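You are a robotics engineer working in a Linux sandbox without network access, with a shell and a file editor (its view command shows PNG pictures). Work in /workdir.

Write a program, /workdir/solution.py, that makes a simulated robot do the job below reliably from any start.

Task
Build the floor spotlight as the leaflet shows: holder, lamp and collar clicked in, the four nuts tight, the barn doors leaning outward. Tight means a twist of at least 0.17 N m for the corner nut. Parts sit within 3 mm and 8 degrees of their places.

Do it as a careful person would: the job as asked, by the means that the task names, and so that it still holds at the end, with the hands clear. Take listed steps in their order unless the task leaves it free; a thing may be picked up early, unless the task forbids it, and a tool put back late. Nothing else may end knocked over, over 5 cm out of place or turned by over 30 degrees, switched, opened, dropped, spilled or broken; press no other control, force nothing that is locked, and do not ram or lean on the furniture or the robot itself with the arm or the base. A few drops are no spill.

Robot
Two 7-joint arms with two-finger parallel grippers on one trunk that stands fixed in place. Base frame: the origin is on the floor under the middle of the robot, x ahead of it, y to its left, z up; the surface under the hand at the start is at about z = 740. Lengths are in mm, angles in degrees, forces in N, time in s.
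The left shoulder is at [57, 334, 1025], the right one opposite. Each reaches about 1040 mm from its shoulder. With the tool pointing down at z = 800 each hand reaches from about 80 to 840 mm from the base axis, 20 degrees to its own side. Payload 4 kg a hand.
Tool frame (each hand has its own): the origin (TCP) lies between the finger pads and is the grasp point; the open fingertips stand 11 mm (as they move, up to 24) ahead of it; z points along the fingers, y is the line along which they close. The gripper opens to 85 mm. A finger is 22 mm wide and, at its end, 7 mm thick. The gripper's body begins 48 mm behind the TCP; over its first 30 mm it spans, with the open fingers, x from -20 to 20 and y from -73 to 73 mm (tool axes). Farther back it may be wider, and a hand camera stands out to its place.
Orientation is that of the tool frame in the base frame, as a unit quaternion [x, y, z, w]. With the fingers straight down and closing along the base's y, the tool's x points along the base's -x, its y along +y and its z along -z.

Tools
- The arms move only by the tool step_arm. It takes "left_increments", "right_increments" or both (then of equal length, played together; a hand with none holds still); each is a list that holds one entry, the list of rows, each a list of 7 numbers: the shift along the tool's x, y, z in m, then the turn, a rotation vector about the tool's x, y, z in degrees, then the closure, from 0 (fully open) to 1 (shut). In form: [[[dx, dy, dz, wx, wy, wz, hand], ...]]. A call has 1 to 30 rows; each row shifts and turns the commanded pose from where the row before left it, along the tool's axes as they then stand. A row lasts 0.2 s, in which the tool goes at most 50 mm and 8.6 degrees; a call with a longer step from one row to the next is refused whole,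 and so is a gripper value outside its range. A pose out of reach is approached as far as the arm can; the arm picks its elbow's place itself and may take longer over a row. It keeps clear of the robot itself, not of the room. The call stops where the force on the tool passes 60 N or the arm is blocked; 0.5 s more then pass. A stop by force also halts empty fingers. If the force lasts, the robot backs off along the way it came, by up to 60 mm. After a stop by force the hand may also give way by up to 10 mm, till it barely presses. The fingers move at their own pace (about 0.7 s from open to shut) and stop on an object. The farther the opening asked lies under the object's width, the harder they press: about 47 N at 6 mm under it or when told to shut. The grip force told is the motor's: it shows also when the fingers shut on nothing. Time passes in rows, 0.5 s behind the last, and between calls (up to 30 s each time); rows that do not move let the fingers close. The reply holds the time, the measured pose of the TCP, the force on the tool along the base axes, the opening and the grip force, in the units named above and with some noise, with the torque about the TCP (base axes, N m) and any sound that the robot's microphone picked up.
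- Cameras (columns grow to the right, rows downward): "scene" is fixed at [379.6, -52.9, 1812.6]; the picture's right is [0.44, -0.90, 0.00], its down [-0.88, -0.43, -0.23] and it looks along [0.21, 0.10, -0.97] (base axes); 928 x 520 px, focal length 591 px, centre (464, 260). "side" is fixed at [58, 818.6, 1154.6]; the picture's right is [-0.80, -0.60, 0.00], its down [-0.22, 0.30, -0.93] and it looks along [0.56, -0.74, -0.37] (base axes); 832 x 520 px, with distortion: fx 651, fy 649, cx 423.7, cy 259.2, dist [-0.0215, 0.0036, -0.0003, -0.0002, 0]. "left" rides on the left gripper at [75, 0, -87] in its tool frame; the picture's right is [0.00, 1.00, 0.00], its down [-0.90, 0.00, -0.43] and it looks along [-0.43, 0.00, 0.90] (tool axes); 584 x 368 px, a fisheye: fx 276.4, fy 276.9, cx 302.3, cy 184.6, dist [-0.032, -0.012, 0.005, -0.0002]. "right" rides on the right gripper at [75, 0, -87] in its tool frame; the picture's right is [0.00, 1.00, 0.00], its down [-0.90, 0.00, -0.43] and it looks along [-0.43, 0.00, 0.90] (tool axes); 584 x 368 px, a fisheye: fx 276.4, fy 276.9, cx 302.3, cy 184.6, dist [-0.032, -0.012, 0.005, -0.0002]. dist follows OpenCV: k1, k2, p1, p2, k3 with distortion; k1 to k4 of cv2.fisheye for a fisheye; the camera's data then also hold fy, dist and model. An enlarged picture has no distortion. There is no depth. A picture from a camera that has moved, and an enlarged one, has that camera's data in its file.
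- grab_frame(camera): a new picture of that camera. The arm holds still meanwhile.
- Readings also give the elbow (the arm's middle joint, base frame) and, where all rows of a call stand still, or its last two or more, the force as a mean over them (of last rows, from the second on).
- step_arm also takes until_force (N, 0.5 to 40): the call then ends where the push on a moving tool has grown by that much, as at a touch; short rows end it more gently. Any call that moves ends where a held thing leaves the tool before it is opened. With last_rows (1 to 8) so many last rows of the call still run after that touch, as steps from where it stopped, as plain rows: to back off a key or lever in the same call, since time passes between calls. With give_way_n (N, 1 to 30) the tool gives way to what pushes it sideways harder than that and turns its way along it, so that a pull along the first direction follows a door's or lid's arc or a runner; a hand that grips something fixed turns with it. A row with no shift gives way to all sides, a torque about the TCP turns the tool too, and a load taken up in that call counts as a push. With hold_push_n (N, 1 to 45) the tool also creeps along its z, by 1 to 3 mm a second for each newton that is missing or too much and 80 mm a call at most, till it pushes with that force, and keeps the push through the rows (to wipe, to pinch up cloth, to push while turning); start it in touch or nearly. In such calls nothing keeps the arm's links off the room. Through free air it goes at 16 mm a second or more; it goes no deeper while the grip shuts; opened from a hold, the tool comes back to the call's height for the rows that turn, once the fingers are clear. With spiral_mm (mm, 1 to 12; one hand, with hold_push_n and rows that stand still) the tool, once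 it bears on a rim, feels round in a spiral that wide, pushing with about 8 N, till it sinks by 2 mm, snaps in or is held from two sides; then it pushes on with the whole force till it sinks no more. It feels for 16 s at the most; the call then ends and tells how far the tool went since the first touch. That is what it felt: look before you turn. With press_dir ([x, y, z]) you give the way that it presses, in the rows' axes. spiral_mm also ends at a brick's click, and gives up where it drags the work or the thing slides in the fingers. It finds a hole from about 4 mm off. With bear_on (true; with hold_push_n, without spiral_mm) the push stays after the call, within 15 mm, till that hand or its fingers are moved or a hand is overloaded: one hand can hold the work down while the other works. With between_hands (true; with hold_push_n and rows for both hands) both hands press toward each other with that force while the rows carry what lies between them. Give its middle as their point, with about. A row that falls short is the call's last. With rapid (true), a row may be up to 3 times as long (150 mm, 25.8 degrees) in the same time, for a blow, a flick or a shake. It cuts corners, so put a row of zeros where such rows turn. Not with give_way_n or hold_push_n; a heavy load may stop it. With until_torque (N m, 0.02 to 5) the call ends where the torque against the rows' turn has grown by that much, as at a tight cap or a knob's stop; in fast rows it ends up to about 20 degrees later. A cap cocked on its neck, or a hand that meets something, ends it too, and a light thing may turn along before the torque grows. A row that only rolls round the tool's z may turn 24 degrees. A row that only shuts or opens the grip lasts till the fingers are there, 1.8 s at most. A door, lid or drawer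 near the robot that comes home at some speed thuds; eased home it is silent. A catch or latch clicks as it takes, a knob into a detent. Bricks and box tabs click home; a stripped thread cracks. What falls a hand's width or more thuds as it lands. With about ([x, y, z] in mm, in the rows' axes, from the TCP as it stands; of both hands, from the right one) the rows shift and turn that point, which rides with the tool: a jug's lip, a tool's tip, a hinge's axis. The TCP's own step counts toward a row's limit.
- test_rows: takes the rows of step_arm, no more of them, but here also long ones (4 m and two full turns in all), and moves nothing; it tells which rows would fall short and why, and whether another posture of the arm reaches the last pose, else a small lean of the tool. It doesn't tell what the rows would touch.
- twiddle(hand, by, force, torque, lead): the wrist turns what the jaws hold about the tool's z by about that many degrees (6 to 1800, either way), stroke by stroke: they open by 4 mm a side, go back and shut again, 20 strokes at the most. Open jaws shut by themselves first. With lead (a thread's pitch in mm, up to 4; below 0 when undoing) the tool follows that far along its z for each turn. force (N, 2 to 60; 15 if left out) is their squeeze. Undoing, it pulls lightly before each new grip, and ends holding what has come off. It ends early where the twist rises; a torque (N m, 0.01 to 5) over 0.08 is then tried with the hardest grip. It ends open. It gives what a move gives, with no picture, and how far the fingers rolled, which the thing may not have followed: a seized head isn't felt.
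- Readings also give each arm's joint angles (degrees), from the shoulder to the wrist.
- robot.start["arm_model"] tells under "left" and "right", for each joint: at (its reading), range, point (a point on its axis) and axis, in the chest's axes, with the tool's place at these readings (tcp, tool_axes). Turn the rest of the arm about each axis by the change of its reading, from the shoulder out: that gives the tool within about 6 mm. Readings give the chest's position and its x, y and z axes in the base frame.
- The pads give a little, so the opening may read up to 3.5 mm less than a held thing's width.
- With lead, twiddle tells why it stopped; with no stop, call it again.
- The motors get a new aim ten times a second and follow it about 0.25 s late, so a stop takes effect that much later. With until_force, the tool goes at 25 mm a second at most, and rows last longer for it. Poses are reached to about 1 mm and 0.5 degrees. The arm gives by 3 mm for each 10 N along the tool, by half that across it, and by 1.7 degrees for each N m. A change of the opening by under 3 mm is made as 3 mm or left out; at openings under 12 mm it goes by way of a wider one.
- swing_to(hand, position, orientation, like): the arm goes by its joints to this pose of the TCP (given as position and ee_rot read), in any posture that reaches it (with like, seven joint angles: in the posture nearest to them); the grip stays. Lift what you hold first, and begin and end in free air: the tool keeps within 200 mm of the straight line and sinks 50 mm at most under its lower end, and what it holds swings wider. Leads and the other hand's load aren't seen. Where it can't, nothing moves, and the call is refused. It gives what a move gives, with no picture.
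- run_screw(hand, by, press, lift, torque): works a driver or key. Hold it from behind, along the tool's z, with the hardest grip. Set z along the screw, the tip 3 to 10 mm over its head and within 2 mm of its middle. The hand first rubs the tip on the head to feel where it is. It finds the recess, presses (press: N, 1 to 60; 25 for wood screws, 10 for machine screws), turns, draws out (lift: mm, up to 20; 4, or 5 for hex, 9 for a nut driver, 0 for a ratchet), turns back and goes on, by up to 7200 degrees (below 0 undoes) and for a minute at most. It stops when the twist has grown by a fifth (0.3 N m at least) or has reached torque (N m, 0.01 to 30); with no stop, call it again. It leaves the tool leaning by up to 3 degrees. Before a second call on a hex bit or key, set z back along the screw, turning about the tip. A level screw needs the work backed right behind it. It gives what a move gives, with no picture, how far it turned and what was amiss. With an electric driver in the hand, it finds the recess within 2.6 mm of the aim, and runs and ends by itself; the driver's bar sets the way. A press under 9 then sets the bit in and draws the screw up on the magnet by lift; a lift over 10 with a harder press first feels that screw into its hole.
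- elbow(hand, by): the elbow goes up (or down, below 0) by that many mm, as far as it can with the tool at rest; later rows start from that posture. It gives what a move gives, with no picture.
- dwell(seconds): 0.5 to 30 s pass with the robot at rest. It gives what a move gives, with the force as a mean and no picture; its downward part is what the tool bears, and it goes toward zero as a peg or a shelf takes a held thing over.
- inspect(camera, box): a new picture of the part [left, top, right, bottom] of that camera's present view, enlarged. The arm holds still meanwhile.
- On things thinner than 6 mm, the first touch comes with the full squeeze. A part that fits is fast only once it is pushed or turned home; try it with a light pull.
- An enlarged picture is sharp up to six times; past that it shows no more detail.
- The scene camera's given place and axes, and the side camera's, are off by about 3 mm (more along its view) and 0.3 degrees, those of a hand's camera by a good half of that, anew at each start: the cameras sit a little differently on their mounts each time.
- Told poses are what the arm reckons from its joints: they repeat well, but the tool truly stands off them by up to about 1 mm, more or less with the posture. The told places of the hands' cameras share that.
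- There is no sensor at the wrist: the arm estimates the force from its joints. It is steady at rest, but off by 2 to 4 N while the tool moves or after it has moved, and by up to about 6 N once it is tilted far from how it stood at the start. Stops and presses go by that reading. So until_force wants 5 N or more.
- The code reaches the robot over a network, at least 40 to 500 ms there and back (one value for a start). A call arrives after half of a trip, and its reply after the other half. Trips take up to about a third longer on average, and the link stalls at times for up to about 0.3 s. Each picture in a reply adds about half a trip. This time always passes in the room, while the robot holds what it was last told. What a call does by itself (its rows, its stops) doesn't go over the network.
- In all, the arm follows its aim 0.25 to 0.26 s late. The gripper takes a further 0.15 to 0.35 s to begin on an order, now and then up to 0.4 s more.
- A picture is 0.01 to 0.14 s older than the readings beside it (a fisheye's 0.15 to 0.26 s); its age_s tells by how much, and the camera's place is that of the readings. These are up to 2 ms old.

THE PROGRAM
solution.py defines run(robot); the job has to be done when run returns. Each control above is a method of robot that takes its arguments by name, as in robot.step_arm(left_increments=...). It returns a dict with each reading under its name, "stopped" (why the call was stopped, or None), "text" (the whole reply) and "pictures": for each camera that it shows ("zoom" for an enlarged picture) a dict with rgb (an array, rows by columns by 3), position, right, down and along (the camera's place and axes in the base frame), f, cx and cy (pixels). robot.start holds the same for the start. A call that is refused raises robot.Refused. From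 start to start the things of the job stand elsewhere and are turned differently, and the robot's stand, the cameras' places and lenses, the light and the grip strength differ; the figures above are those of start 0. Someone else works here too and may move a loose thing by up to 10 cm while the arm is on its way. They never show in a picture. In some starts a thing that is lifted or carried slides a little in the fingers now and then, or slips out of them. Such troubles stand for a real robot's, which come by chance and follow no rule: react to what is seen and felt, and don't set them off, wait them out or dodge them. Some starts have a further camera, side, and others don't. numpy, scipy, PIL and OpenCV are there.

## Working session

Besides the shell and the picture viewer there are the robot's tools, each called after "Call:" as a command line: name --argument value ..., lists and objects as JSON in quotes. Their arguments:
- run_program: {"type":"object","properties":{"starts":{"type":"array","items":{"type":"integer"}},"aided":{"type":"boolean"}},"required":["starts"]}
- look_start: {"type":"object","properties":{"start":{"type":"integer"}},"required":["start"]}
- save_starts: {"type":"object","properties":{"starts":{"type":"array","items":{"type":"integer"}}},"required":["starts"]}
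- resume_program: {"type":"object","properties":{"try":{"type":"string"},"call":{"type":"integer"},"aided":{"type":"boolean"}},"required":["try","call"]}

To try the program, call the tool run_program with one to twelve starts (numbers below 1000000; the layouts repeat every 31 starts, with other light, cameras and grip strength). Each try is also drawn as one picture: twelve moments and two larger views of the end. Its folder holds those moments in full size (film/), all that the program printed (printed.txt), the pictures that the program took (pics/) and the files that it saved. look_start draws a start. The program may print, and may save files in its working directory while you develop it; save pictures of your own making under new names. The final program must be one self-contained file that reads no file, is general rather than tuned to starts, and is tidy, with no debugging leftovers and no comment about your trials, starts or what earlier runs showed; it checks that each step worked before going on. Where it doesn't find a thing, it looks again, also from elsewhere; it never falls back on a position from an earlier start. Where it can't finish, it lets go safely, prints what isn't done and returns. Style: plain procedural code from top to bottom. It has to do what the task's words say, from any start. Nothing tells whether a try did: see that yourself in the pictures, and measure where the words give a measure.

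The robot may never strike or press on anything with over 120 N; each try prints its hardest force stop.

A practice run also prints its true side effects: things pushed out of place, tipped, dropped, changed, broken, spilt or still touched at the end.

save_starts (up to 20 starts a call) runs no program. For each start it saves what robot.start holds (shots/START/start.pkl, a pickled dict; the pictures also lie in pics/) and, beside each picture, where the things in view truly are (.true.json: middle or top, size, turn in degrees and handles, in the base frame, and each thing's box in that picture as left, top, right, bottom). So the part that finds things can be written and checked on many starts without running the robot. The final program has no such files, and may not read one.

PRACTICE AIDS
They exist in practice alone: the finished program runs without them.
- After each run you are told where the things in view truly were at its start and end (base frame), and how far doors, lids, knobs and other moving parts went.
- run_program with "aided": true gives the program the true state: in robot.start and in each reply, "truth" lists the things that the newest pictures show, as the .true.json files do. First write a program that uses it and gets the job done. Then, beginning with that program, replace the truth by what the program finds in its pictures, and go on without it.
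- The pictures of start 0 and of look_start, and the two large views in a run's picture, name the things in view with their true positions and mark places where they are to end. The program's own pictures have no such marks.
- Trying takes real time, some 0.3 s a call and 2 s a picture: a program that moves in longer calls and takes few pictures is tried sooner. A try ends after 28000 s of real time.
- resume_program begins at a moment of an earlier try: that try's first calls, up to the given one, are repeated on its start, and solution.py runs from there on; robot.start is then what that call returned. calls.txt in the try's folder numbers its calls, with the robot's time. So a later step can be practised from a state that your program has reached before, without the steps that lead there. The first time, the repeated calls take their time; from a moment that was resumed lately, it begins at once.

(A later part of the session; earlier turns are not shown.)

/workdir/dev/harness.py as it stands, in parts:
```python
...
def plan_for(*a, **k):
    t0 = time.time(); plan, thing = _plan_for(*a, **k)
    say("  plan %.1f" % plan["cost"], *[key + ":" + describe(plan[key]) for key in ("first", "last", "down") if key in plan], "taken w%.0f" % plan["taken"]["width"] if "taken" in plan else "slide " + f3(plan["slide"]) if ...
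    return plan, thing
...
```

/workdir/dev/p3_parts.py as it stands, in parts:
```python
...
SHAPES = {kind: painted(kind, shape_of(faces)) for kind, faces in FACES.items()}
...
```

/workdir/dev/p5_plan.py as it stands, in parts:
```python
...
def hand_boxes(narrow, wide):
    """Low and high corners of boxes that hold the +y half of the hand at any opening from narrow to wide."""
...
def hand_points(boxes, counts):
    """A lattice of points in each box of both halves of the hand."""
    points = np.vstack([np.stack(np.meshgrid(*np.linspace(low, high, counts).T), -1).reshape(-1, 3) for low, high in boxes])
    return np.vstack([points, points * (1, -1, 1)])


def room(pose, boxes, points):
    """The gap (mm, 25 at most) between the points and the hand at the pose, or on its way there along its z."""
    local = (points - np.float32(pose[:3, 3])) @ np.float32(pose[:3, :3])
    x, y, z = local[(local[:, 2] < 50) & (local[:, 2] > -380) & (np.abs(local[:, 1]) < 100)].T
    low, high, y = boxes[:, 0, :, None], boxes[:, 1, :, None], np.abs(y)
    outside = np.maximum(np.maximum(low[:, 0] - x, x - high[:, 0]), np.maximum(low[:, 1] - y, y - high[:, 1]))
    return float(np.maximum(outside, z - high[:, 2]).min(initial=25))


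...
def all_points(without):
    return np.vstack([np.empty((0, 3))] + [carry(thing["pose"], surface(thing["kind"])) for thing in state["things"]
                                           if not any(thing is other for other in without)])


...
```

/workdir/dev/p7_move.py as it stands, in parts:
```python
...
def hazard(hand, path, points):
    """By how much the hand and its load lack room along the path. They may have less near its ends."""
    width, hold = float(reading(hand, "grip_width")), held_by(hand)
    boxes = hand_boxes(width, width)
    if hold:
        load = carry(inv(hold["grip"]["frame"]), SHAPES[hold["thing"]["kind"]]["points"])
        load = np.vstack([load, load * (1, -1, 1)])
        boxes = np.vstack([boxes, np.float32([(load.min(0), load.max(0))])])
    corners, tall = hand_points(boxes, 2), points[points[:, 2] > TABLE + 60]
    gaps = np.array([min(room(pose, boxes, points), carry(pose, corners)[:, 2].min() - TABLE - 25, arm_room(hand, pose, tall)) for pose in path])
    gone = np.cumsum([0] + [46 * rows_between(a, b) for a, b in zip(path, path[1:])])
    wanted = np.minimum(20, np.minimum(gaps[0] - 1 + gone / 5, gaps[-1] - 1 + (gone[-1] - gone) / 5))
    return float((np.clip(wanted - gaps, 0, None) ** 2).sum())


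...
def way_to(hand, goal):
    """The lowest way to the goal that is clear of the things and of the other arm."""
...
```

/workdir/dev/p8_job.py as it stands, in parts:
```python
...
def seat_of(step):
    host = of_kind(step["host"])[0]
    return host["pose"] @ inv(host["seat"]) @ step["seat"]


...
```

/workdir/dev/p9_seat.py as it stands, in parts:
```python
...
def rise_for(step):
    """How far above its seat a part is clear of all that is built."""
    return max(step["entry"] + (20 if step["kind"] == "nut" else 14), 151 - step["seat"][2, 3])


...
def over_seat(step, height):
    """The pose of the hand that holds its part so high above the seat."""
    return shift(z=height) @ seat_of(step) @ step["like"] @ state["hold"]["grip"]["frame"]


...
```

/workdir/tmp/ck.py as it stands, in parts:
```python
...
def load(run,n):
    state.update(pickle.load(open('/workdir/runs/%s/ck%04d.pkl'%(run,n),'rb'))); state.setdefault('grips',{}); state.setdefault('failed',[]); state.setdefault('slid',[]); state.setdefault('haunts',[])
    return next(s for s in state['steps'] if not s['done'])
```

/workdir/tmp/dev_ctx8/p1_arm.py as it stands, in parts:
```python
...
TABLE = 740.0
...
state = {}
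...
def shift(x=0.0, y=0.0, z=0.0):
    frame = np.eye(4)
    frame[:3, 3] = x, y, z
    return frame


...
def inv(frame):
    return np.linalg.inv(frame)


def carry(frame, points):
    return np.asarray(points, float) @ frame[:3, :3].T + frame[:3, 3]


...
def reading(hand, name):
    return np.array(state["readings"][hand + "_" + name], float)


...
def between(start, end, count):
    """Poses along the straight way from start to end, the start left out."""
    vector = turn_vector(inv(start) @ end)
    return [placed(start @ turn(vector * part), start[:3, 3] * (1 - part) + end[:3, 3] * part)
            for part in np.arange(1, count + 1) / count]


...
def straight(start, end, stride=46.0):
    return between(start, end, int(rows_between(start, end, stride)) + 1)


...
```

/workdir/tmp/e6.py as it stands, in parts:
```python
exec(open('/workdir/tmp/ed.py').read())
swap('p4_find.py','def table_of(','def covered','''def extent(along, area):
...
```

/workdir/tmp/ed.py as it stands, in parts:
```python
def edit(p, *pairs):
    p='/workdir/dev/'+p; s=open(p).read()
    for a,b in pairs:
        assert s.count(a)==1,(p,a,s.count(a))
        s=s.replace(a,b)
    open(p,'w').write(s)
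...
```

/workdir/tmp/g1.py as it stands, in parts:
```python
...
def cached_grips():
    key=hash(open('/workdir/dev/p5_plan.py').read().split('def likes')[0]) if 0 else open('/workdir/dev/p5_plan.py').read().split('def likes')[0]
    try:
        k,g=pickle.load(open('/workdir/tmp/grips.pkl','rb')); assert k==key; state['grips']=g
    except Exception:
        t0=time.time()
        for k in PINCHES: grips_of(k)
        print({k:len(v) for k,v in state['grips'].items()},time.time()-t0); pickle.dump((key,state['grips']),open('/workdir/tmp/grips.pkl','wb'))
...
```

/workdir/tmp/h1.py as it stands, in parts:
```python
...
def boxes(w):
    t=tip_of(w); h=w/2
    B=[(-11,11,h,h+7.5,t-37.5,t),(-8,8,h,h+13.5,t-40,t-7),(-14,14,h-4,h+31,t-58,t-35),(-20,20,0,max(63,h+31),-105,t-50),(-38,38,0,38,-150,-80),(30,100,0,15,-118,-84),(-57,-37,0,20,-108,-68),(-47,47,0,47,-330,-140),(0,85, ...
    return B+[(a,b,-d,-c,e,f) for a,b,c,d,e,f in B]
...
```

```bash
cd /workdir && cat dev/p4_find.py; cat dev/harness.py; cat dev/build.sh tmp/x_g.py tmp/ck.py tmp/ed.py
```

```text
# ---------------------------------------------------------------- searching a picture for a shape

def plan_view(pictures, low, high, grain):
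    """The pictures of one camera, laid together as if it looked straight down on that part of the table."""
    eye, (width, height) = pictures[0]["pose"][:3, 3], (np.subtract(high, low) / grain).astype(int)
    image = np.zeros((height, width, 3), np.float32)
    onto_table = np.array([[grain, 0, low[0]], [0, -grain, high[1]], [0, 0, TABLE], [0, 0, 1]])
    for picture in pictures:
        lens = np.array([[picture["f"], 0, picture["centre"][0]], [0, picture["f"], picture["centre"][1]], [0, 0, 1]])
        blurred = cv2.GaussianBlur(picture["image"], (0, 0), 0.3 * grain * picture["f"] / (eye[2] - TABLE))
        cv2.warpPerspective(blurred, lens @ inv(picture["pose"])[:3] @ onto_table, (width, height), image,
                            cv2.WARP_INVERSE_MAP | cv2.INTER_LINEAR, cv2.BORDER_TRANSPARENT)
    return {"image": image, "pose": shift(*eye) @ turn_x(180), "f": (eye[2] - TABLE) / grain, "grain": grain,
            "centre": np.array([eye[0] - low[0], high[1] - eye[1]]) / grain}


def at_height(view, pixel, height):
    ray = view["pose"][:3, :3] @ np.append((pixel - view["centre"]) / view["f"], 1)
    return view["pose"][:3, 3] + ray * (height - view["pose"][2, 3]) / ray[2]


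def tints_of(view):
    """Brightness, red over blue and red over green, as logarithms and measured against the table around."""
    image, stride = view["image"] + 4, int(15 / view["grain"])
    small = image[stride // 2::stride, stride // 2::stride].copy()
    small = small[tuple(ndimage.distance_transform_edt(small.max(2) < 5, return_distances=False, return_indices=True))]
    table = cv2.blur(ndimage.percentile_filter(small, 75, size=(23, 23, 1)), (5, 5))
    red, green, blue = np.moveaxis(np.log(image / cv2.resize(table, image.shape[1::-1])), 2, 0)
    return (red + green + blue) / 3, red - blue, red - green


def likeness(tints, colour):
    return np.max([np.prod([np.clip(1 - np.maximum(low - tint, tint - high) / soft, 0, 1)
                            for tint, (low, high), soft in zip(tints, ranges, (0.15, 0.06, 0.05))], 0) for ranges in colour], 0)


def edge_layers(image):
    """How much of an edge there is at each pixel, for each of eight directions."""
    logs = np.log(image + 25)
    dx, dy = cv2.Sobel(logs, -1, 1, 0, scale=1 / 8), cv2.Sobel(logs, -1, 0, 1, scale=1 / 8)
    doubled = np.dstack([(dx * dx - dy * dy).sum(2), 2 * (dx * dy).sum(2)])
    power = norm(doubled)
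    return [np.clip(doubled @ np.float32((np.cos(angle), np.sin(angle))) / (power + 1e-9), 0, 1) ** 2 * power / (power + 0.05 ** 2)
            for angle in np.arange(8) * np.pi / 4]


def stacked(layers, paint, spread):
    layers = np.array([cv2.blur(cv2.dilate(layer, np.ones((spread, spread))), (3, 3)) for layer in layers])
    return np.vstack([*(layers - 0.6 * layers.mean(0)) * 1.2, paint])


def visible_paint(shape, pose, view):
    return shape["paint"][~hidden(carry(inv(pose), view["pose"][:3, 3]), shape["paint"], shape)]


def scores_at(shape, pose, view, stack, offsets, aspects):
    """How well the view shows the shape at the pose, shifted across the view by each of the offsets (pixels).
    aspects remembers which points show from which side."""
    seen = inv(view["pose"]) @ pose
    side = tuple(np.round(unit(seen[:3, 3] @ seen[:3, :3]) * 7))
    if side not in aspects:
        chosen, paint = visible_edges(shape, pose, view, most=130), visible_paint(shape, pose, view)
        edges = shape["points"][chosen]
        aspects[side] = len(edges), np.vstack([edges + shape["tangents"][chosen], edges, paint, shape["anchor"]])
    count, points = aspects[side]
    if count < 8 or len(points) < 2 * count + 2:
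        return np.zeros(len(offsets))
    local = np.float32(carry(seen, points))
    pixels = local[:, :2] / local[:, 2:] * np.float32(view["f"]) + np.float32(view["centre"])
    along, pixels, scale = pixels[:count] - pixels[count:2 * count], pixels[count:], local[-1, 2] / local[count:, 2]
    size = cv2.contourArea(cv2.convexHull(pixels)) ** 0.25
    pixels[:count, 1] += np.round(np.arctan2(along[:, 0], -along[:, 1]) * 8 / np.pi) % 8 * len(view["image"])
    pixels[count:, 1] += 8 * len(view["image"])
    columns, rows = (offsets[:, (axis, 2)] @ np.array([scale, pixels[:, axis]]) for axis in (0, 1))
    weights = np.float32(np.repeat((0.65 / count, 0.35 / (len(pixels) - count)), (count, len(pixels) - count)))
    return (cv2.remap(stack, columns, rows, cv2.INTER_NEAREST) @ weights - 0.3) * size


def slack_of(kind):
    return float(np.clip(radius_of(SHAPES[kind]) / 16, 1.5, 5))


def search(kind, lies, view, layers, paint, region):
    """Poses, the likeliest first, at which the view may show the thing with its anchor in the region."""
    shape, stride = SHAPES[kind], round(slack_of(kind) / view["grain"])
    stack, found = stacked(layers, paint, stride | 1), []
    count, labels = cv2.connectedComponents(np.uint8(region[::stride, ::stride]))
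    for label in range(1, count):
        spots = np.argwhere(labels == label)[:, ::-1] * stride
        cells = (spots - spots.min(0)) // min(250 / view["grain"], 170 * stride) @ (1, 100)
        for cell in np.unique(cells):
            here, aspects = spots[cells == cell], {}
            middle = here.mean(0)
            offsets = np.float32(np.c_[here - middle, np.ones(len(here))])
            for lie in lies:
                anchor = carry(lie, shape["anchor"])
                scores = scores_at(shape, shift(*at_height(view, middle, anchor[2]) - anchor) @ lie, view, stack, offsets, aspects)
                found += [(scores[index], here[index], anchor, lie) for index in np.argsort(-scores)[:1 + 150 // len(lies)]]
    return [shift(*at_height(view, best, anchor[2]) - anchor) @ lie
            for score, best, anchor, lie in sorted(found, key=lambda item: -item[0])[:600] if score > 0]


def resting(kind, frame, lift=0.0):
    return shift(z=TABLE + lift - carry(frame, SHAPES[kind]["points"])[:, 2].min()) @ frame


def laid_flat(kind, pose):
    """The pose, set exactly on the table if the thing is seen to lie flat on it."""
    middle = shift(*middle_of(SHAPES[kind]))
    for lie in KINDS[kind]["lies"]:
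        flat = pose @ middle @ turn_onto(lie[2, :3], pose[2, :3]) @ inv(middle)
        if angle_between(lie[2, :3], pose[2, :3]) < 3 and -4 < (flat - resting(kind, flat))[2, 3] < 2:
            return resting(kind, flat)
    return pose


def usual_lies(kind):
    step = np.degrees(1.6 * slack_of(kind) / radius_of(SHAPES[kind]))
    return [resting(kind, turn_z(yaw) @ lie, KINDS[kind]["lift"])
            for lie in KINDS[kind]["lies"] for yaw in np.arange(0, KINDS[kind]["yaws"] + 1e-3, step)]


def any_lies(kind):
    index = np.arange(9 if KINDS[kind]["round"] else 100) + 0.5
    slopes = np.degrees(np.arccos(1 - 2 * index / len(index)))
    return [resting(kind, turn_z(yaw) @ turn_x(slope) @ turn_z(137.5 * spin), 3)
            for spin, slope in zip(index, slopes) for yaw in range(0, 360, 12)]


def apart(kind, first, second):
    """The farthest that a point of the thing lies from where any of its like would lie at the other pose."""
    points = SHAPES[kind]["points"][::7] * ((0, 0, 1) if KINDS[kind]["round"] else 1)
    return min(norm(carry(first @ same, points) - carry(second, points)).max() for same in symmetries(kind))


def symmetries(kind):
    return [turn_z(360 * index / KINDS[kind]["fold"]) for index in range(KINDS[kind]["fold"])]


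def silhouette(shape, pose, view):
    mask = np.zeros(view["image"].shape[:2], np.uint8)
    for triangle in project(view, carry(pose, shape["triangles"])):
        cv2.fillConvexPoly(mask, np.int32(triangle.round()), 1)
    return cv2.dilate(mask, np.ones((3, 3))) > 0


def showing(pictures, kind, pose):
    points = carry(pose, SHAPES[kind]["points"][::9])
    return [picture for picture in pictures
            if (np.abs(project(picture, points) / picture["image"].shape[1::-1] - 0.5) < 0.5).all(1).any()]


def solids(near, reach, without=()):
    """Shape and pose of the known things about a point."""
    return [(SHAPES[thing["kind"]], thing["pose"]) for thing in state["things"]
            if not any(thing is other for other in without)
            and norm(centre_of(thing) - near) < reach + radius_of(SHAPES[thing["kind"]])]


def centre_of(thing):
    return carry(thing["pose"], middle_of(SHAPES[thing["kind"]]))


def rating(kind, pose, score, view, paint):
    spots = project(view, carry(pose, visible_paint(SHAPES[kind], pose, view)))
    if len(spots) < 3:
        return 0.0
    narrow = min(cv2.minAreaRect(np.float32(spots))[1]) * view["grain"]
    return score * np.sqrt(sample(paint, spots[None]).mean() * (min(1, narrow / 16) if kind == "leaf" else 1))


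def distinct(kind, poses, most):
    kept = []
    for pose in poses:
        if len(kept) < most and all(apart(kind, pose, other) > min(5 * slack_of(kind), 12) for other in kept):
            kept.append(pose)
    return kept


def blobs(paint, slack, most):
    """The thickest patches of a colour, somewhat widened."""
    count, labels = cv2.connectedComponents(cv2.dilate(np.uint8(cv2.blur(paint, (3, 3)) > 0.5), np.ones((int(2 * slack) | 1,) * 2)))
    weights = np.bincount(labels.ravel(), cv2.distanceTransform(np.uint8(paint > 0.5), cv2.DIST_L2, 3).ravel() ** 2)[1:]
    return np.isin(labels, np.argsort(-weights)[:most] + 1)


def extent(along, area):
    """How far points, each standing for that area, reach in one direction. What sticks out over a long edge is left out."""
    strips = np.int32((along - along.min()) / 9)
    chords = np.bincount(strips) * area / 9
    beyond = np.maximum.accumulate(chords[::-1])[::-1]
    edge = chords[:-3][(chords[:-3] > 400) & (beyond[3:] < 0.4 * chords[:-3])].max(initial=0)
    return along[beyond[strips] > 0.4 * edge].max()


def table_of(view, tints):
    """The corners of the bare, bright oblong that lies before the robot."""
    (left, top), (right, bottom) = project(view, [(450, 500, TABLE), (850, -200, TABLE)]).astype(int)
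    green = view["image"][..., 1]
    bare = (likeness(tints, BARE) > 0.5) & (green > 0.6 * np.percentile(green[top:bottom, left:right], 70))
    labels = cv2.connectedComponents(cv2.erode(np.uint8(bare), np.ones((3, 3))))[1]
    table = ndimage.binary_fill_holes(labels == np.bincount(labels[top:bottom, left:right].ravel(), minlength=2)[1:].argmax() + 1)
    rim = table & ~ndimage.binary_erosion(table, np.ones((3, 3))) & ndimage.binary_erosion(green > 0, iterations=12)
    inside, rim = (np.argwhere(mask)[:, ::-1] * (1, -1) * view["grain"] + at_height(view, np.zeros(2), TABLE)[:2] for mask in (table, rim))
    yaw = max(np.arange(0, 180, 0.5), key=lambda yaw: np.bincount(np.int32(rim @ turn_z(yaw)[:2, 0] / 6 + 1000)).max())
    ways = [turn_z(yaw + quarter)[:2, 0] for quarter in (0, 90, 180, 270)]
    sides = [way * extent(inside @ way, view["grain"] ** 2) for way in ways]
    return np.float32(sides + np.roll(sides, 1, 0))


def covered(thing, view, tints):
    """The pixels that a known thing accounts for. Parts may lie on the bare wooden things."""
    mask = silhouette(SHAPES[thing["kind"]], thing["pose"], view)
    if KINDS[thing["kind"]]["colour"] is WOOD:
        mask &= (likeness(tints, WOOD) > 0.3) & (tints[1] < 4.3 * tints[2])
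    return mask


def of_kind(kind):
    return [thing for thing in state["things"] if thing["kind"] == kind]


def stocked_rack(pose, view, tints):
    """The rack and the panels in its slots; the two bluest are the plain ones."""
    poses = [pose @ shift(0, slot, 6) for slot in SLOTS]
    top = [(x, y, z) for x in range(-30, 31, 5) for y in (-1, 0, 1) for z in (70, 78)]
    order = np.argsort([sample(tints[2], project(view, carry(panel, top))[None]).mean() for panel in poses])
    return [{"kind": "panel rack", "pose": pose}] + [
        {"kind": "plain panel" if rank < 2 else "louvred panel", "pose": poses[index]} for rank, index in enumerate(order)]


def candidates(kind, poses, pictures, second, usual):
    """The poses fitted to the pictures, with their scores, less for sinking into the table. A second picture, from elsewhere,
    also tells height and tilt, and which way up the thing is."""
    shape, slack, fitted = SHAPES[kind], slack_of(kind), []
    play = (5, 5, 5 if KINDS[kind]["lift"] else 0.5, 0.5, 0.5, 5) if usual else (5, 5, 8 if second else 2, 8, 8, 8)
    if second and usual and kind not in FLAT:
        poses = poses + [pose @ shift(z=2 * middle_of(shape)[2]) @ turn_y(180) for pose in poses[:4]]
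    for pose in poses:
        blockers = solids(pose[:3, 3], radius_of(shape)) if usual or not second else []
        pose, score = fit(shape, pose, showing(pictures, kind, pose), play, blockers, (slack, slack / 2, 0.5))
        if second:
            blockers = solids(pose[:3, 3], radius_of(shape))
            if usual:
                fitted.append(fit(shape, pose, pictures + second, play, blockers, (0.5,)))
            pose = fit(shape, pose, pictures + second, (5, 5, 10, 12, 12, 12), (), (2.5, 1.5, 1))[0]
            pose, score = fit(shape, pose, pictures + second, (2, 2, 2, 4, 4, 4), blockers, (0.7, 0.4))
            score -= 0.03
        fitted.append((pose, score))
    return [(pose, score - max(0, (resting(kind, pose) - pose)[2, 3] - 2.5) / 15) for pose, score in fitted
            if all(kind != other or norm(pose[:3, 3] - place) > 25 for other, place in state["refuted"])]


def find_missing(pictures, second, view, tints, free, usual, least):
    """Adds what the free part of the view shows of the things not known: as they are apt to lie or have lain, or lying any way."""
    layers = edge_layers(view["image"])
    for thing in state["things"]:
        free = free & ~covered(thing, view, tints)
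    for kind, facts in KINDS.items():
        wanted = facts["count"] - len(of_kind("panel rack" if kind == "stocked rack" else kind))
        if wanted <= 0 or least and not facts["loose"] or kind == "chassis" and not usual:
            continue
        paint = likeness(tints, facts["colour"]) * free
        region = blobs(paint, slack_of(kind), 4 * wanted + 6 if usual else wanted + 1)
        poses = search(kind, usual_lies(kind) if usual else any_lies(kind), view, layers, paint, region)
        poses = distinct(kind, poses, (6 + 5 * wanted) * (1 if usual else 3))
        if second and usual:
            poses += [pose for other, pose in state["haunts"][-6:] if other == kind and showing(pictures, kind, pose)]
        fitted = candidates(kind, poses, pictures, second, usual)
        for _ in range(wanted if fitted else 0):
            ratings = [rating(kind, pose, score, view, paint) for pose, score in fitted]
            if max(ratings) < (least or facts["least"]):
                break
            pose = laid_flat(kind, fitted[np.argmax(ratings)][0])
            new = stocked_rack(pose, view, tints) if kind == "stocked rack" else [{"kind": kind, "pose": pose, "unsure": bool(least)}]
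            state["things"] += new
            for thing in new:
                free = free & ~covered(thing, view, tints)
            paint = paint * free


def within(outline, view, margin=0):
    """The pixels that show the inside of an outline on the table, widened by the margin, but not the leaflet's shadow."""
    pixels = np.int32(project(view, np.c_[outline, np.full(len(outline), TABLE)]))
    mask = cv2.fillConvexPoly(np.zeros(view["image"].shape[:2], np.uint8), pixels, 1)
    mask = cv2.dilate(mask, np.ones((int(2 * margin / view["grain"]) | 1,) * 2)) * (view["image"].max(2) > 0)
    for leaflet in of_kind("leaflet"):
        shadow = np.int32(project(view, carry(leaflet["pose"], [(-8, -220, 0), (-8, 220, 0), (900, 320, 0), (900, -320, 0)])))
        cv2.fillConvexPoly(mask, shadow, 0)
    return mask > 0


def missing():
    return [kind for kind, facts in KINDS.items() if facts["loose"] and len(of_kind(kind)) < facts["count"]]


def read_table(pictures, view):
    """Seeks what is missing in ever less usual places and poses."""
    tints = tints_of(view)
    if "table" not in state:
        state["table"] = table_of(view, tints)
    for margin, usual, least in ((0, True, None), (0, False, 0.5), (50, True, 0.45)):
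        if missing() or not least:
            find_missing(pictures, [], view, tints, within(state["table"], view, margin), usual, least)


def read_close_up(pictures, views):
    """Seeks what is missing in two pictures of one place, taking what is clear before what is doubtful."""
    for usual, least in ((True, 0.62), (False, 0.53), (True, 0.4)):
        for picture, second, view in zip(pictures, pictures[::-1], views):
            if missing():
                find_missing([picture], [second], view, tints_of(view), within(state["table"], view, 50), usual, least)


# ======== development harness
import pickle, time, os, traceback, re
np.set_printoptions(precision=2, suppress=True, linewidth=220)
H = {"calls": 0, "t0": time.time(), "n": 0}
LOG = open("log.txt", "a", buffering=1)
def say(*a): print(*a, file=LOG)
def f3(v): return "[" + " ".join("%.1f" % x for x in np.ravel(v)) + "]"
_call = call
def call(control, **a):
    try: r = _call(control, **a)
    except state["robot"].Refused as e:
        say("  !! REFUSED", control, e); H["refused"] = H.get("refused", 0) + 1
        if H["refused"] > 2: raise KeyboardInterrupt
        raise
    H["calls"] += 1
    if r.get("truth"): H["truth"] = r["truth"]
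    special = {k: v for k, v in a.items() if not k.endswith("increments") and k not in ("box", "press_dir")}
    if control == "step_arm": h = "left" if "left_increments" in a else "right"
    else: h = a.get("hand")
    if control == "test_rows":
        if "every row is in reach" not in r["text"]: say("  !! test_rows", r["text"][:500].replace("\n", " | "))
        return r
    if control == "elbow" and H.get("raising"): say("   elbow", h, r[h + "_joint angles"])
    if control in ("twiddle", "swing_to") or control == "step_arm" and (special or r["stopped"]) or re.search("heard", r["text"]):
        text = " | ".join(l for l in r["text"].split("\n") if l.strip() and not re.match(r"(time|left_|right_|chest|truth|\w+ joints allow)", l))[:600]
        say("   #%d t%.0f" % (H["calls"], r["time"]), control, special, *( (f3(r[h + "_position"]), "F", f3(r[h + "_ft_force"]), "w", r[h + "_grip_width"]) if h else ()), text)
    return r
def overlay(thing, pose, picture, blockers, name):
    im = np.clip(picture["image"][..., ::-1] / 255, 0, 1) ** 0.7 * 255; im = np.ascontiguousarray(im.astype(np.uint8)); sh = SHAPES[thing["kind"]]
    for u in project(picture, carry(pose, sh["points"][visible_edges(sh, pose, picture, blockers, 500)])): cv2.circle(im, (int(u[0] * 16), int(u[1] * 16)), 10, (0, 0, 255), -1, cv2.LINE_AA, 4)
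    return im
_locate = locate
def locate(thing, pictures, reach, play, *a, **k):
    t0 = time.time(); pose, score = _locate(thing, pictures, reach, play, *a, **k); H["n"] += 1
    m = middle_of(SHAPES[thing["kind"]]); name = "o%04d_%03d.jpg" % (H["calls"], H["n"])
    say("   locate", thing["kind"], "%.2f" % score, "at", f3(carry(pose, m)), "moved", f3(carry(pose, m) - centre_of(thing)), f3(turn_vector(pose @ inv(thing["pose"]))), name, "%.1fs" % (time.time() - t0))
    near = [x for x in H.get("truth", []) if thing["kind"].split()[-1] in x["name"] and "centre" in x]
    if near and thing["kind"] != "chassis":
        x = min(near, key=lambda x: norm(x["centre"] - carry(pose, m))); say("        truth off", f3(x["centre"] - carry(pose, m)), "tilt", x.get("tilt"), "mine %.0f" % angle_between(pose[:3, 2], Z), "yaw", x.get("yaw"), "mine %.0f" % heading(pose[:3, 0]))
    cv2.imwrite(name, np.hstack([overlay(thing, pose, picture, blockers_of(thing), name) for picture in pictures]), [1, 85])
    return pose, score
def describe(way):
    t = way["pose"] @ way["grip"]["frame"] if "pose" in way else np.eye(4)
    return "%s lean%.0f w%.0f gap%.0f gc%.1f" % (way["hand"], angle_between(t[:3, 2], -Z), way["grip"]["width"], way.get("gap", 0), way["grip"].get("cost", 0))
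_plan_for = plan_for
def plan_for(*a, **k):
    t0 = time.time(); plan, thing = _plan_for(*a, **k)
    say("  plan %.1f" % plan["cost"], *[key + ":" + describe(plan[key]) for key in ("first", "last", "down") if key in plan], "taken w%.0f" % plan["taken"]["width"] if "taken" in plan else "slide " + f3(plan["slide"]) if "slide" in plan else "", "%.1fs" % (time.time() - t0))
    return plan, thing
_hazard = hazard
def hazard(*a):
    H.setdefault("haz", []).append(_hazard(*a)); return H["haz"][-1]
_travel = travel
def travel(hand, goal, *a, **k):
    H["haz"] = []; t0 = state["readings"]["time"]; _travel(hand, goal, *a, **k); t = tool(hand)
    say("   travel", hand, f3(goal[:3, 3]), "ways", len(H["haz"]), "lack %.0f" % min(H["haz"]), "err", f3(t[:3, 3] - goal[:3, 3]), f3(turn_vector(t @ inv(goal))), "q", reading(hand, "joint angles").round().astype(int), "%.0fs" % (state["readings"]["time"] - t0))
_raise_elbow = raise_elbow
def raise_elbow(hand):
    H["raising"] = 1; _raise_elbow(hand); H["raising"] = 0
_set_grip = set_grip
def set_grip(hand, width):
    w = _set_grip(hand, width)
    if width == 0: say("   shut", hand, w, "F", f3(reading(hand, "ft_force")))
    return w
_line = line
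def line(hand, pose, *a, **k):
    r = _line(hand, pose, *a, **k); t = tool(hand)
    say("     line", hand, "err", f3(t[:3, 3] - pose[:3, 3]), f3(turn_vector(t @ inv(pose)))); return r
def traced(name):
    f = globals()[name]
    def g(*a, **k):
        say("  >", name, "#%d t%.0f real%.0f" % (H["calls"], state.get("readings", {}).get("time", 0), time.time() - H["t0"]))
        try: return f(*a, **k)
        except Trouble as e: say("  !!", name, e); raise
    globals()[name] = g
for name in TRACED:
    if name in globals(): traced(name)
_advance = advance
def advance(step, *a, **k):
    pickle.dump({k: v for k, v in state.items() if k not in ("robot", "grips")}, open("ck%04d.pkl" % H["calls"], "wb"))
    n = [s is step for s in state["steps"]].index(True); say("STEP", n, step["kind"], "#%d" % H["calls"])
    if STOP is not None and n >= STOP or state["troubles"] > globals().get("MOST", 9) or time.time() - H["t0"] > globals().get("LIMIT", 9e9): raise KeyboardInterrupt
    return _advance(step, *a, **k)
_begin = begin
def begin(robot):
    if RESUME:
        state.update(pickle.load(open(RESUME, "rb")), robot=robot, grips={}); H["calls"] = int(RESUME[-8:-4])
        state["readings"].update(robot.start)
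        if "steps" not in state:
            for t in state["things"]:
                if "seat" not in t: t["survey"] = 1
            state.update(clicks=2, troubles=0, steps=[{**step, "clicks": sum(bool(o["push"]) for o in STEPS[:i + 1]) * bool(step["push"]), "done": i < 9} for i, step in enumerate(STEPS)])
        for mine, step in zip(state["steps"], STEPS): mine.update(step)
        state.setdefault("haunts", []); state.setdefault("failed", [])
        if state["hold"]: state["hold"].setdefault("came from", tool(state["hold"]["hand"])[:3, 3])
    else: _begin(robot)
    only = globals().get("ONLY", {}).get(int(os.getcwd().split("start")[-1]))
    if only:
        for i, s in enumerate(state["steps"]):
            s["done"] = s["done"] or i not in only
            if s["push"]: s["clicks"] = state["clicks"] + sum(bool(o["push"]) and not o["done"] for o in state["steps"][:i + 1])
_run = run
def run(robot):
    try: _run(robot)
    except KeyboardInterrupt: pass
    except Exception: traceback.print_exc(file=LOG); print(traceback.format_exc()[-500:])
    print("calls", H["calls"], "sim %.0f" % state["readings"]["time"], "real %.0f" % (time.time() - H["t0"]), "cpu %.0f" % time.process_time(), "steps", sum(s["done"] for s in state["steps"]))
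#!/bin/bash
# usage: build.sh final | build.sh dev [STOP] [RESUME.pkl] [extra.py]
cd /workdir
cat dev/p[1-9]_*.py > solution.py
if [ "$1" = dev ]; then
  echo "STOP=${2:-None}; RESUME='${3:+/workdir/$3}'; TRACED='survey pick_up pass_over set_down put_home refine tighten study make_sure recover slide_clear click_in put_aside find_chassis check_seat seek call_witness feel_in holds_twist'.split()" >> solution.py
  cat dev/harness.py >> solution.py
  [ -n "$4" ] && cat $4 >> solution.py
fi
python3 -c "import ast;ast.parse(open('/workdir/solution.py').read())" && wc -l solution.py
LIMIT=5400
import glob,sys,pickle,time
for f in sorted(glob.glob('/workdir/dev/p[1-9]_*.py')): exec(open(f).read())
np.set_printoptions(precision=1,suppress=True,linewidth=200)
def load(run,n):
    state.update(pickle.load(open('/workdir/runs/%s/ck%04d.pkl'%(run,n),'rb'))); state.setdefault('grips',{}); state.setdefault('failed',[]); state.setdefault('slid',[]); state.setdefault('haunts',[])
    return next(s for s in state['steps'] if not s['done'])

def edit(p, *pairs):
    p='/workdir/dev/'+p; s=open(p).read()
    for a,b in pairs:
        assert s.count(a)==1,(p,a,s.count(a))
        s=s.replace(a,b)
    open(p,'w').write(s)
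def swap(p, start, end, new):
    p='/workdir/dev/'+p; s=open(p).read(); i=s.index(start); j=s.index(end,i+1) if end else len(s); open(p,'w').write(s[:i]+new+s[j:])
```

```bash
cd /workdir && export OMP_NUM_THREADS=1 OPENBLAS_NUM_THREADS=1 && cp -r dev tmp/dev_ctx9 && cat > tmp/e1.py <<'EOF'
exec(open('/workdir/tmp/ed.py').read())
edit('p5_plan.py',("(local[:, 2] < 50) & (local[:, 2] > -380)","(local[:, 2] < boxes[:, 1, 2].max() + 25) & (local[:, 2] > -380)"))
edit('p7_move.py',("""    corners, tall = hand_points(boxes, 2), points[points[:, 2] > TABLE + 60]
""","""    corners, tall = hand_points(boxes, 2), points[points[:, 2] > TABLE + 60]
    path = path[:1] + [pose for a, b in zip(path, path[1:]) for pose in straight(a, b, 24)]
"""))
EOF
python3 tmp/e1.py; cat dev/sq.sh dev/lg.sh; dev/sq.sh 035_start65 "^[4-7]$" 3000
```

```text
#!/bin/bash
# sq.sh run stepRegex: action-level sequence
grep -E "^STEP|!!|  > |plan " /workdir/runs/$1/log.txt | sed -e 's/  */ /g' | awk '/^STEP/{s=$2; next} {print s, $0}' | grep -E "^($2) " | grep -v "> study\|> recover\|> call_w\|> feel_in\|> survey" | sed -e 's/ t[0-9]* real[0-9]*//' -e 's/ [0-9.]*s$//' -e 's/^[0-9]* *//' -e 's/first://' -e 's/lean/L/g' -e 's/gap/g/g' -e 's/left/l/g' -e 's/right/r/g' -e 's/ the [a-z]* panel//' -e 's/^> //' -e 's/^!! [a-z_]*/!!/' | cut -c1-80 | tr '\n' ';' | cut -c1-${3:-3000}; echo
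#!/bin/bash
# lg.sh run from-call to-call [width]: log excerpt without line records
awk -v a=$2 -v b=$3 '{ if (match($0,/#[0-9]+/)) n=substr($0,RSTART+1,RLENGTH-1)+0; if (n>=a && n<=b) print }' /workdir/runs/$1/log.txt | grep -v "${5:-^     line}" | sed -e 's/  */ /g' -e "s/'//g" | cut -c1-${4:-190}
```

```bash
cd /workdir && ls; dev/sq.sh 035_start65 "[4-7]" 3500
```

```text
dev
pics
runs
shots
solution.py
start0
tmp
plan 1.8 l L0 w3 g17 gc0.7 last:l L0 w3 g16 gc0.7;refine #272;plan -1.2 l L0 w3 g17 gc0.7 last:l L0 w3 g16 gc0.7;pick_up #274;plan 0.0 last:l L0 w3 g17 gc0.7;put_home #283;!! will not go in;plan 0.0 last:l L0 w3 g17 gc0.7;put_home #313;!! will not go in;plan 0.0 last:l L0 w3 g17 gc0.7;put_home #343;put_aside #373;set_down #373;!! will not go in;plan 1.8 l L0 w3 g17 gc0.7 last:l L0 w3 g16 gc0.7;refine #383;plan -1.2 l L0 w3 g17 gc0.7 last:l L0 w3 g16 gc0.7;pick_up #385;plan 0.0 last:l L0 w3 g16 gc0.7;put_home #394;check_seat #419;plan 1.8 l L0 w3 g17 gc0.7 last:l L0 w3 g16 gc0.7;refine #430;!! is not where it was;make_sure #442;plan 16.4 l L18 w79 g4 gc1.8 taken w3;refine #454;plan 13.3 l L18 w79 g4 gc1.8 taken w3;pick_up #456;plan 11.6 l L180 w79 g0 gc1.8 taken w3;pass_over #467;plan 6.3 r L180 w3 g0 gc0.9 taken w3;pass_over #486;plan 0.0 last:l L0 w3 g16 gc0.7;put_home #504;check_seat #528;plan 1.7 l L0 w3 g25 gc0.7 last:l L0 w3 g16 gc0.7;refine #541;plan -1.3 l L1 w3 g25 gc0.7 last:l L0 w3 g16 gc0.7;pick_up #543;plan 0.0 last:l L0 w3 g16 gc0.7;put_home #552;check_seat #578;plan 1.7 l L0 w3 g25 gc0.7 last:l L0 w3 g16 gc0.7;refine #590;plan -1.3 l L0 w3 g25 gc0.7 last:l L0 w3 g16 gc0.7;pick_up #592;plan 0.0 last:l L0 w3 g16 gc0.7;put_home #601;check_seat #625;
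```

```bash
cd /workdir && export OMP_NUM_THREADS=1 OPENBLAS_NUM_THREADS=1 && cat > tmp/h1.py <<'EOF'
exec(open('/workdir/tmp/ck.py').read())
import os
def test(run,n):
    step=load(run,n); hold=state['hold']
    if not hold: return
    plan,thing=plan_for(step)
    hand=hold['hand']
    if 'last' in plan:
        step['like']=inv(shift(z=step["proud"]) @ seat_of(step)) @ plan['last']["pose"]
        goal=over_seat(step,rise_for(step))
    elif 'meeting' in plan: goal=plan['meeting']@hold['grip']['frame']
    elif 'down' in plan: goal=shift(z=40)@plan['down']['pose']@hold['grip']['frame']
    else: return
    t0=time.time(); path=[state['aim'][hand]]+way_to(hand,goal); dt=time.time()-t0
    tree=cKDTree(all_points([thing])); fine=[p for a,b in zip(path,path[1:]) for p in between(a,b,8)]
    d=[tree.query(carry(p@inv(hold['grip']['frame']),SHAPES[thing['kind']]['points']))[0].min() for p in fine]
    w=float(reading(hand,'grip_width')); hp=hand_points(hand_boxes(w,w),5)
    e=[tree.query(carry(p,hp))[0].min() for p in fine]
    print(run[-2:],n,thing['kind'][:7],'load %.0f hand %.0f rows %d top %.0f %.1fs'%(min(d),min(e),len(path),max(p[2,3] for p in path),dt),end='; ')
for run in sys.argv[1:]:
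    for f in sorted(glob.glob('/workdir/runs/%s/ck*.pkl'%run)): test(run,int(f[-8:-4]))
    print()
EOF
python3 tmp/h1.py 035_start65 035_start78 035_start82
```

```text
Still running in the background as job /tmp/bash_jobs.1000/8795b00aac5f (pid 8898).
```

```bash
cat /tmp/bash_jobs.1000/8795b00aac5f/stdout /tmp/bash_jobs.1000/8795b00aac5f/stderr; ps aux | grep h1.py | head -3; uptime; ls /workdir/runs/035_start65/ck* | wc -l
```

```text
agent     8920  0.0  0.0   4320  2628 ?        S    04:36   0:00 grep h1.py
 04:36:19 up  7:52,  0 users,  load average: 1.00, 0.92, 0.69
175
```

```bash
kill -- -$(cat /tmp/bash_jobs.1000/8795b00aac5f/pid); cd /workdir && export OMP_NUM_THREADS=1 OPENBLAS_NUM_THREADS=1 && sed -i -e "s/\['points'\]))\[0\]/['points'][::3]),distance_upper_bound=30)[0]/" -e "s/carry(p,hp))\[0\]/carry(p,hp),distance_upper_bound=30)[0]/" -e "s/between(a,b,8)/between(a,b,4)/" -e "s/hand_boxes(w,w),5/hand_boxes(w,w),4/" tmp/h1.py && timeout 200 python3 -u tmp/h1.py 035_start65
```

```text
65 45 holder load inf hand inf rows 22 top 1000 0.0s; 65 81 reflect load inf hand inf rows 15 top 1008 0.0s; 65 131 lamp load 29 hand 14 rows 28 top 885 0.0s; 65 163 lamp load inf hand inf rows 29 top 887 0.0s; 65 197 lamp load inf hand inf rows 23 top 1009 0.1s; 65 251 ring load inf hand inf rows 19 top 1001 0.0s; 65 283 louvred load 19 hand inf rows 31 top 1057 0.0s; 65 309 louvred load 19 hand inf rows 2 top 976 0.0s; 65 338 louvred load 19 hand inf rows 2 top 975 0.0s; 65 394 louvred load 19 hand inf rows 31 top 1056 0.0s; 65 467 louvred load 4 hand 18 rows 26 top 998 0.3s; 65 486 louvred load inf hand inf rows 21 top 942 0.0s; 65 504 louvred load 19 hand inf rows 20 top 1055 0.0s; 65 552 plain p load 19 hand inf rows 20 top 1055 0.0s; 65 601 plain p load 19 hand inf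 rows 20 top 1055 0.0s; 65 656 mount load 20 hand inf rows 21 top 999 0.0s; 65 691 nut load 20 hand 22 rows 27 top 995 0.0s; 65 807 nut load 20 hand 22 rows 16 top 995 0.0s; 65 999 nut load 20 hand 21 rows 20 top 972 0.0s; 65 1213 nut load 20 hand 26 rows 14 top 992 0.0s; 65 1331 lens load 23 hand inf rows 18 top 1003 0.0s; 65 1365 collar load 12 hand 26 rows 21 top 992 0.1s; 65 1423 filter load 14 hand 29 rows 16 top 1019 0.0s; 65 1494 leaf load 21 hand inf rows 32 top 924 0.3s; 65 1530 leaf load inf hand inf rows 10 top 907 0.0s; 65 1550 leaf load 14 hand inf rows 36 top 1032 0.1s; 65 1601 leaf load inf hand inf rows 30 top 928 0.3s; 65 1638 leaf load inf hand inf rows 10 top 904 0.0s; 65 1657 leaf load 14 hand inf rows 29 top 1031 0.1s; 65 1708 leaf load inf hand 26 rows 23 top 1014 0.4s; 65 1727 leaf load 6 hand inf rows 25 top 1023 0.0s; 65 2125 leaf load 27 hand inf rows 27 top 1015 0.4s; 65 2145 leaf load 14 hand inf rows 35 top 1036 0.1s; 
```

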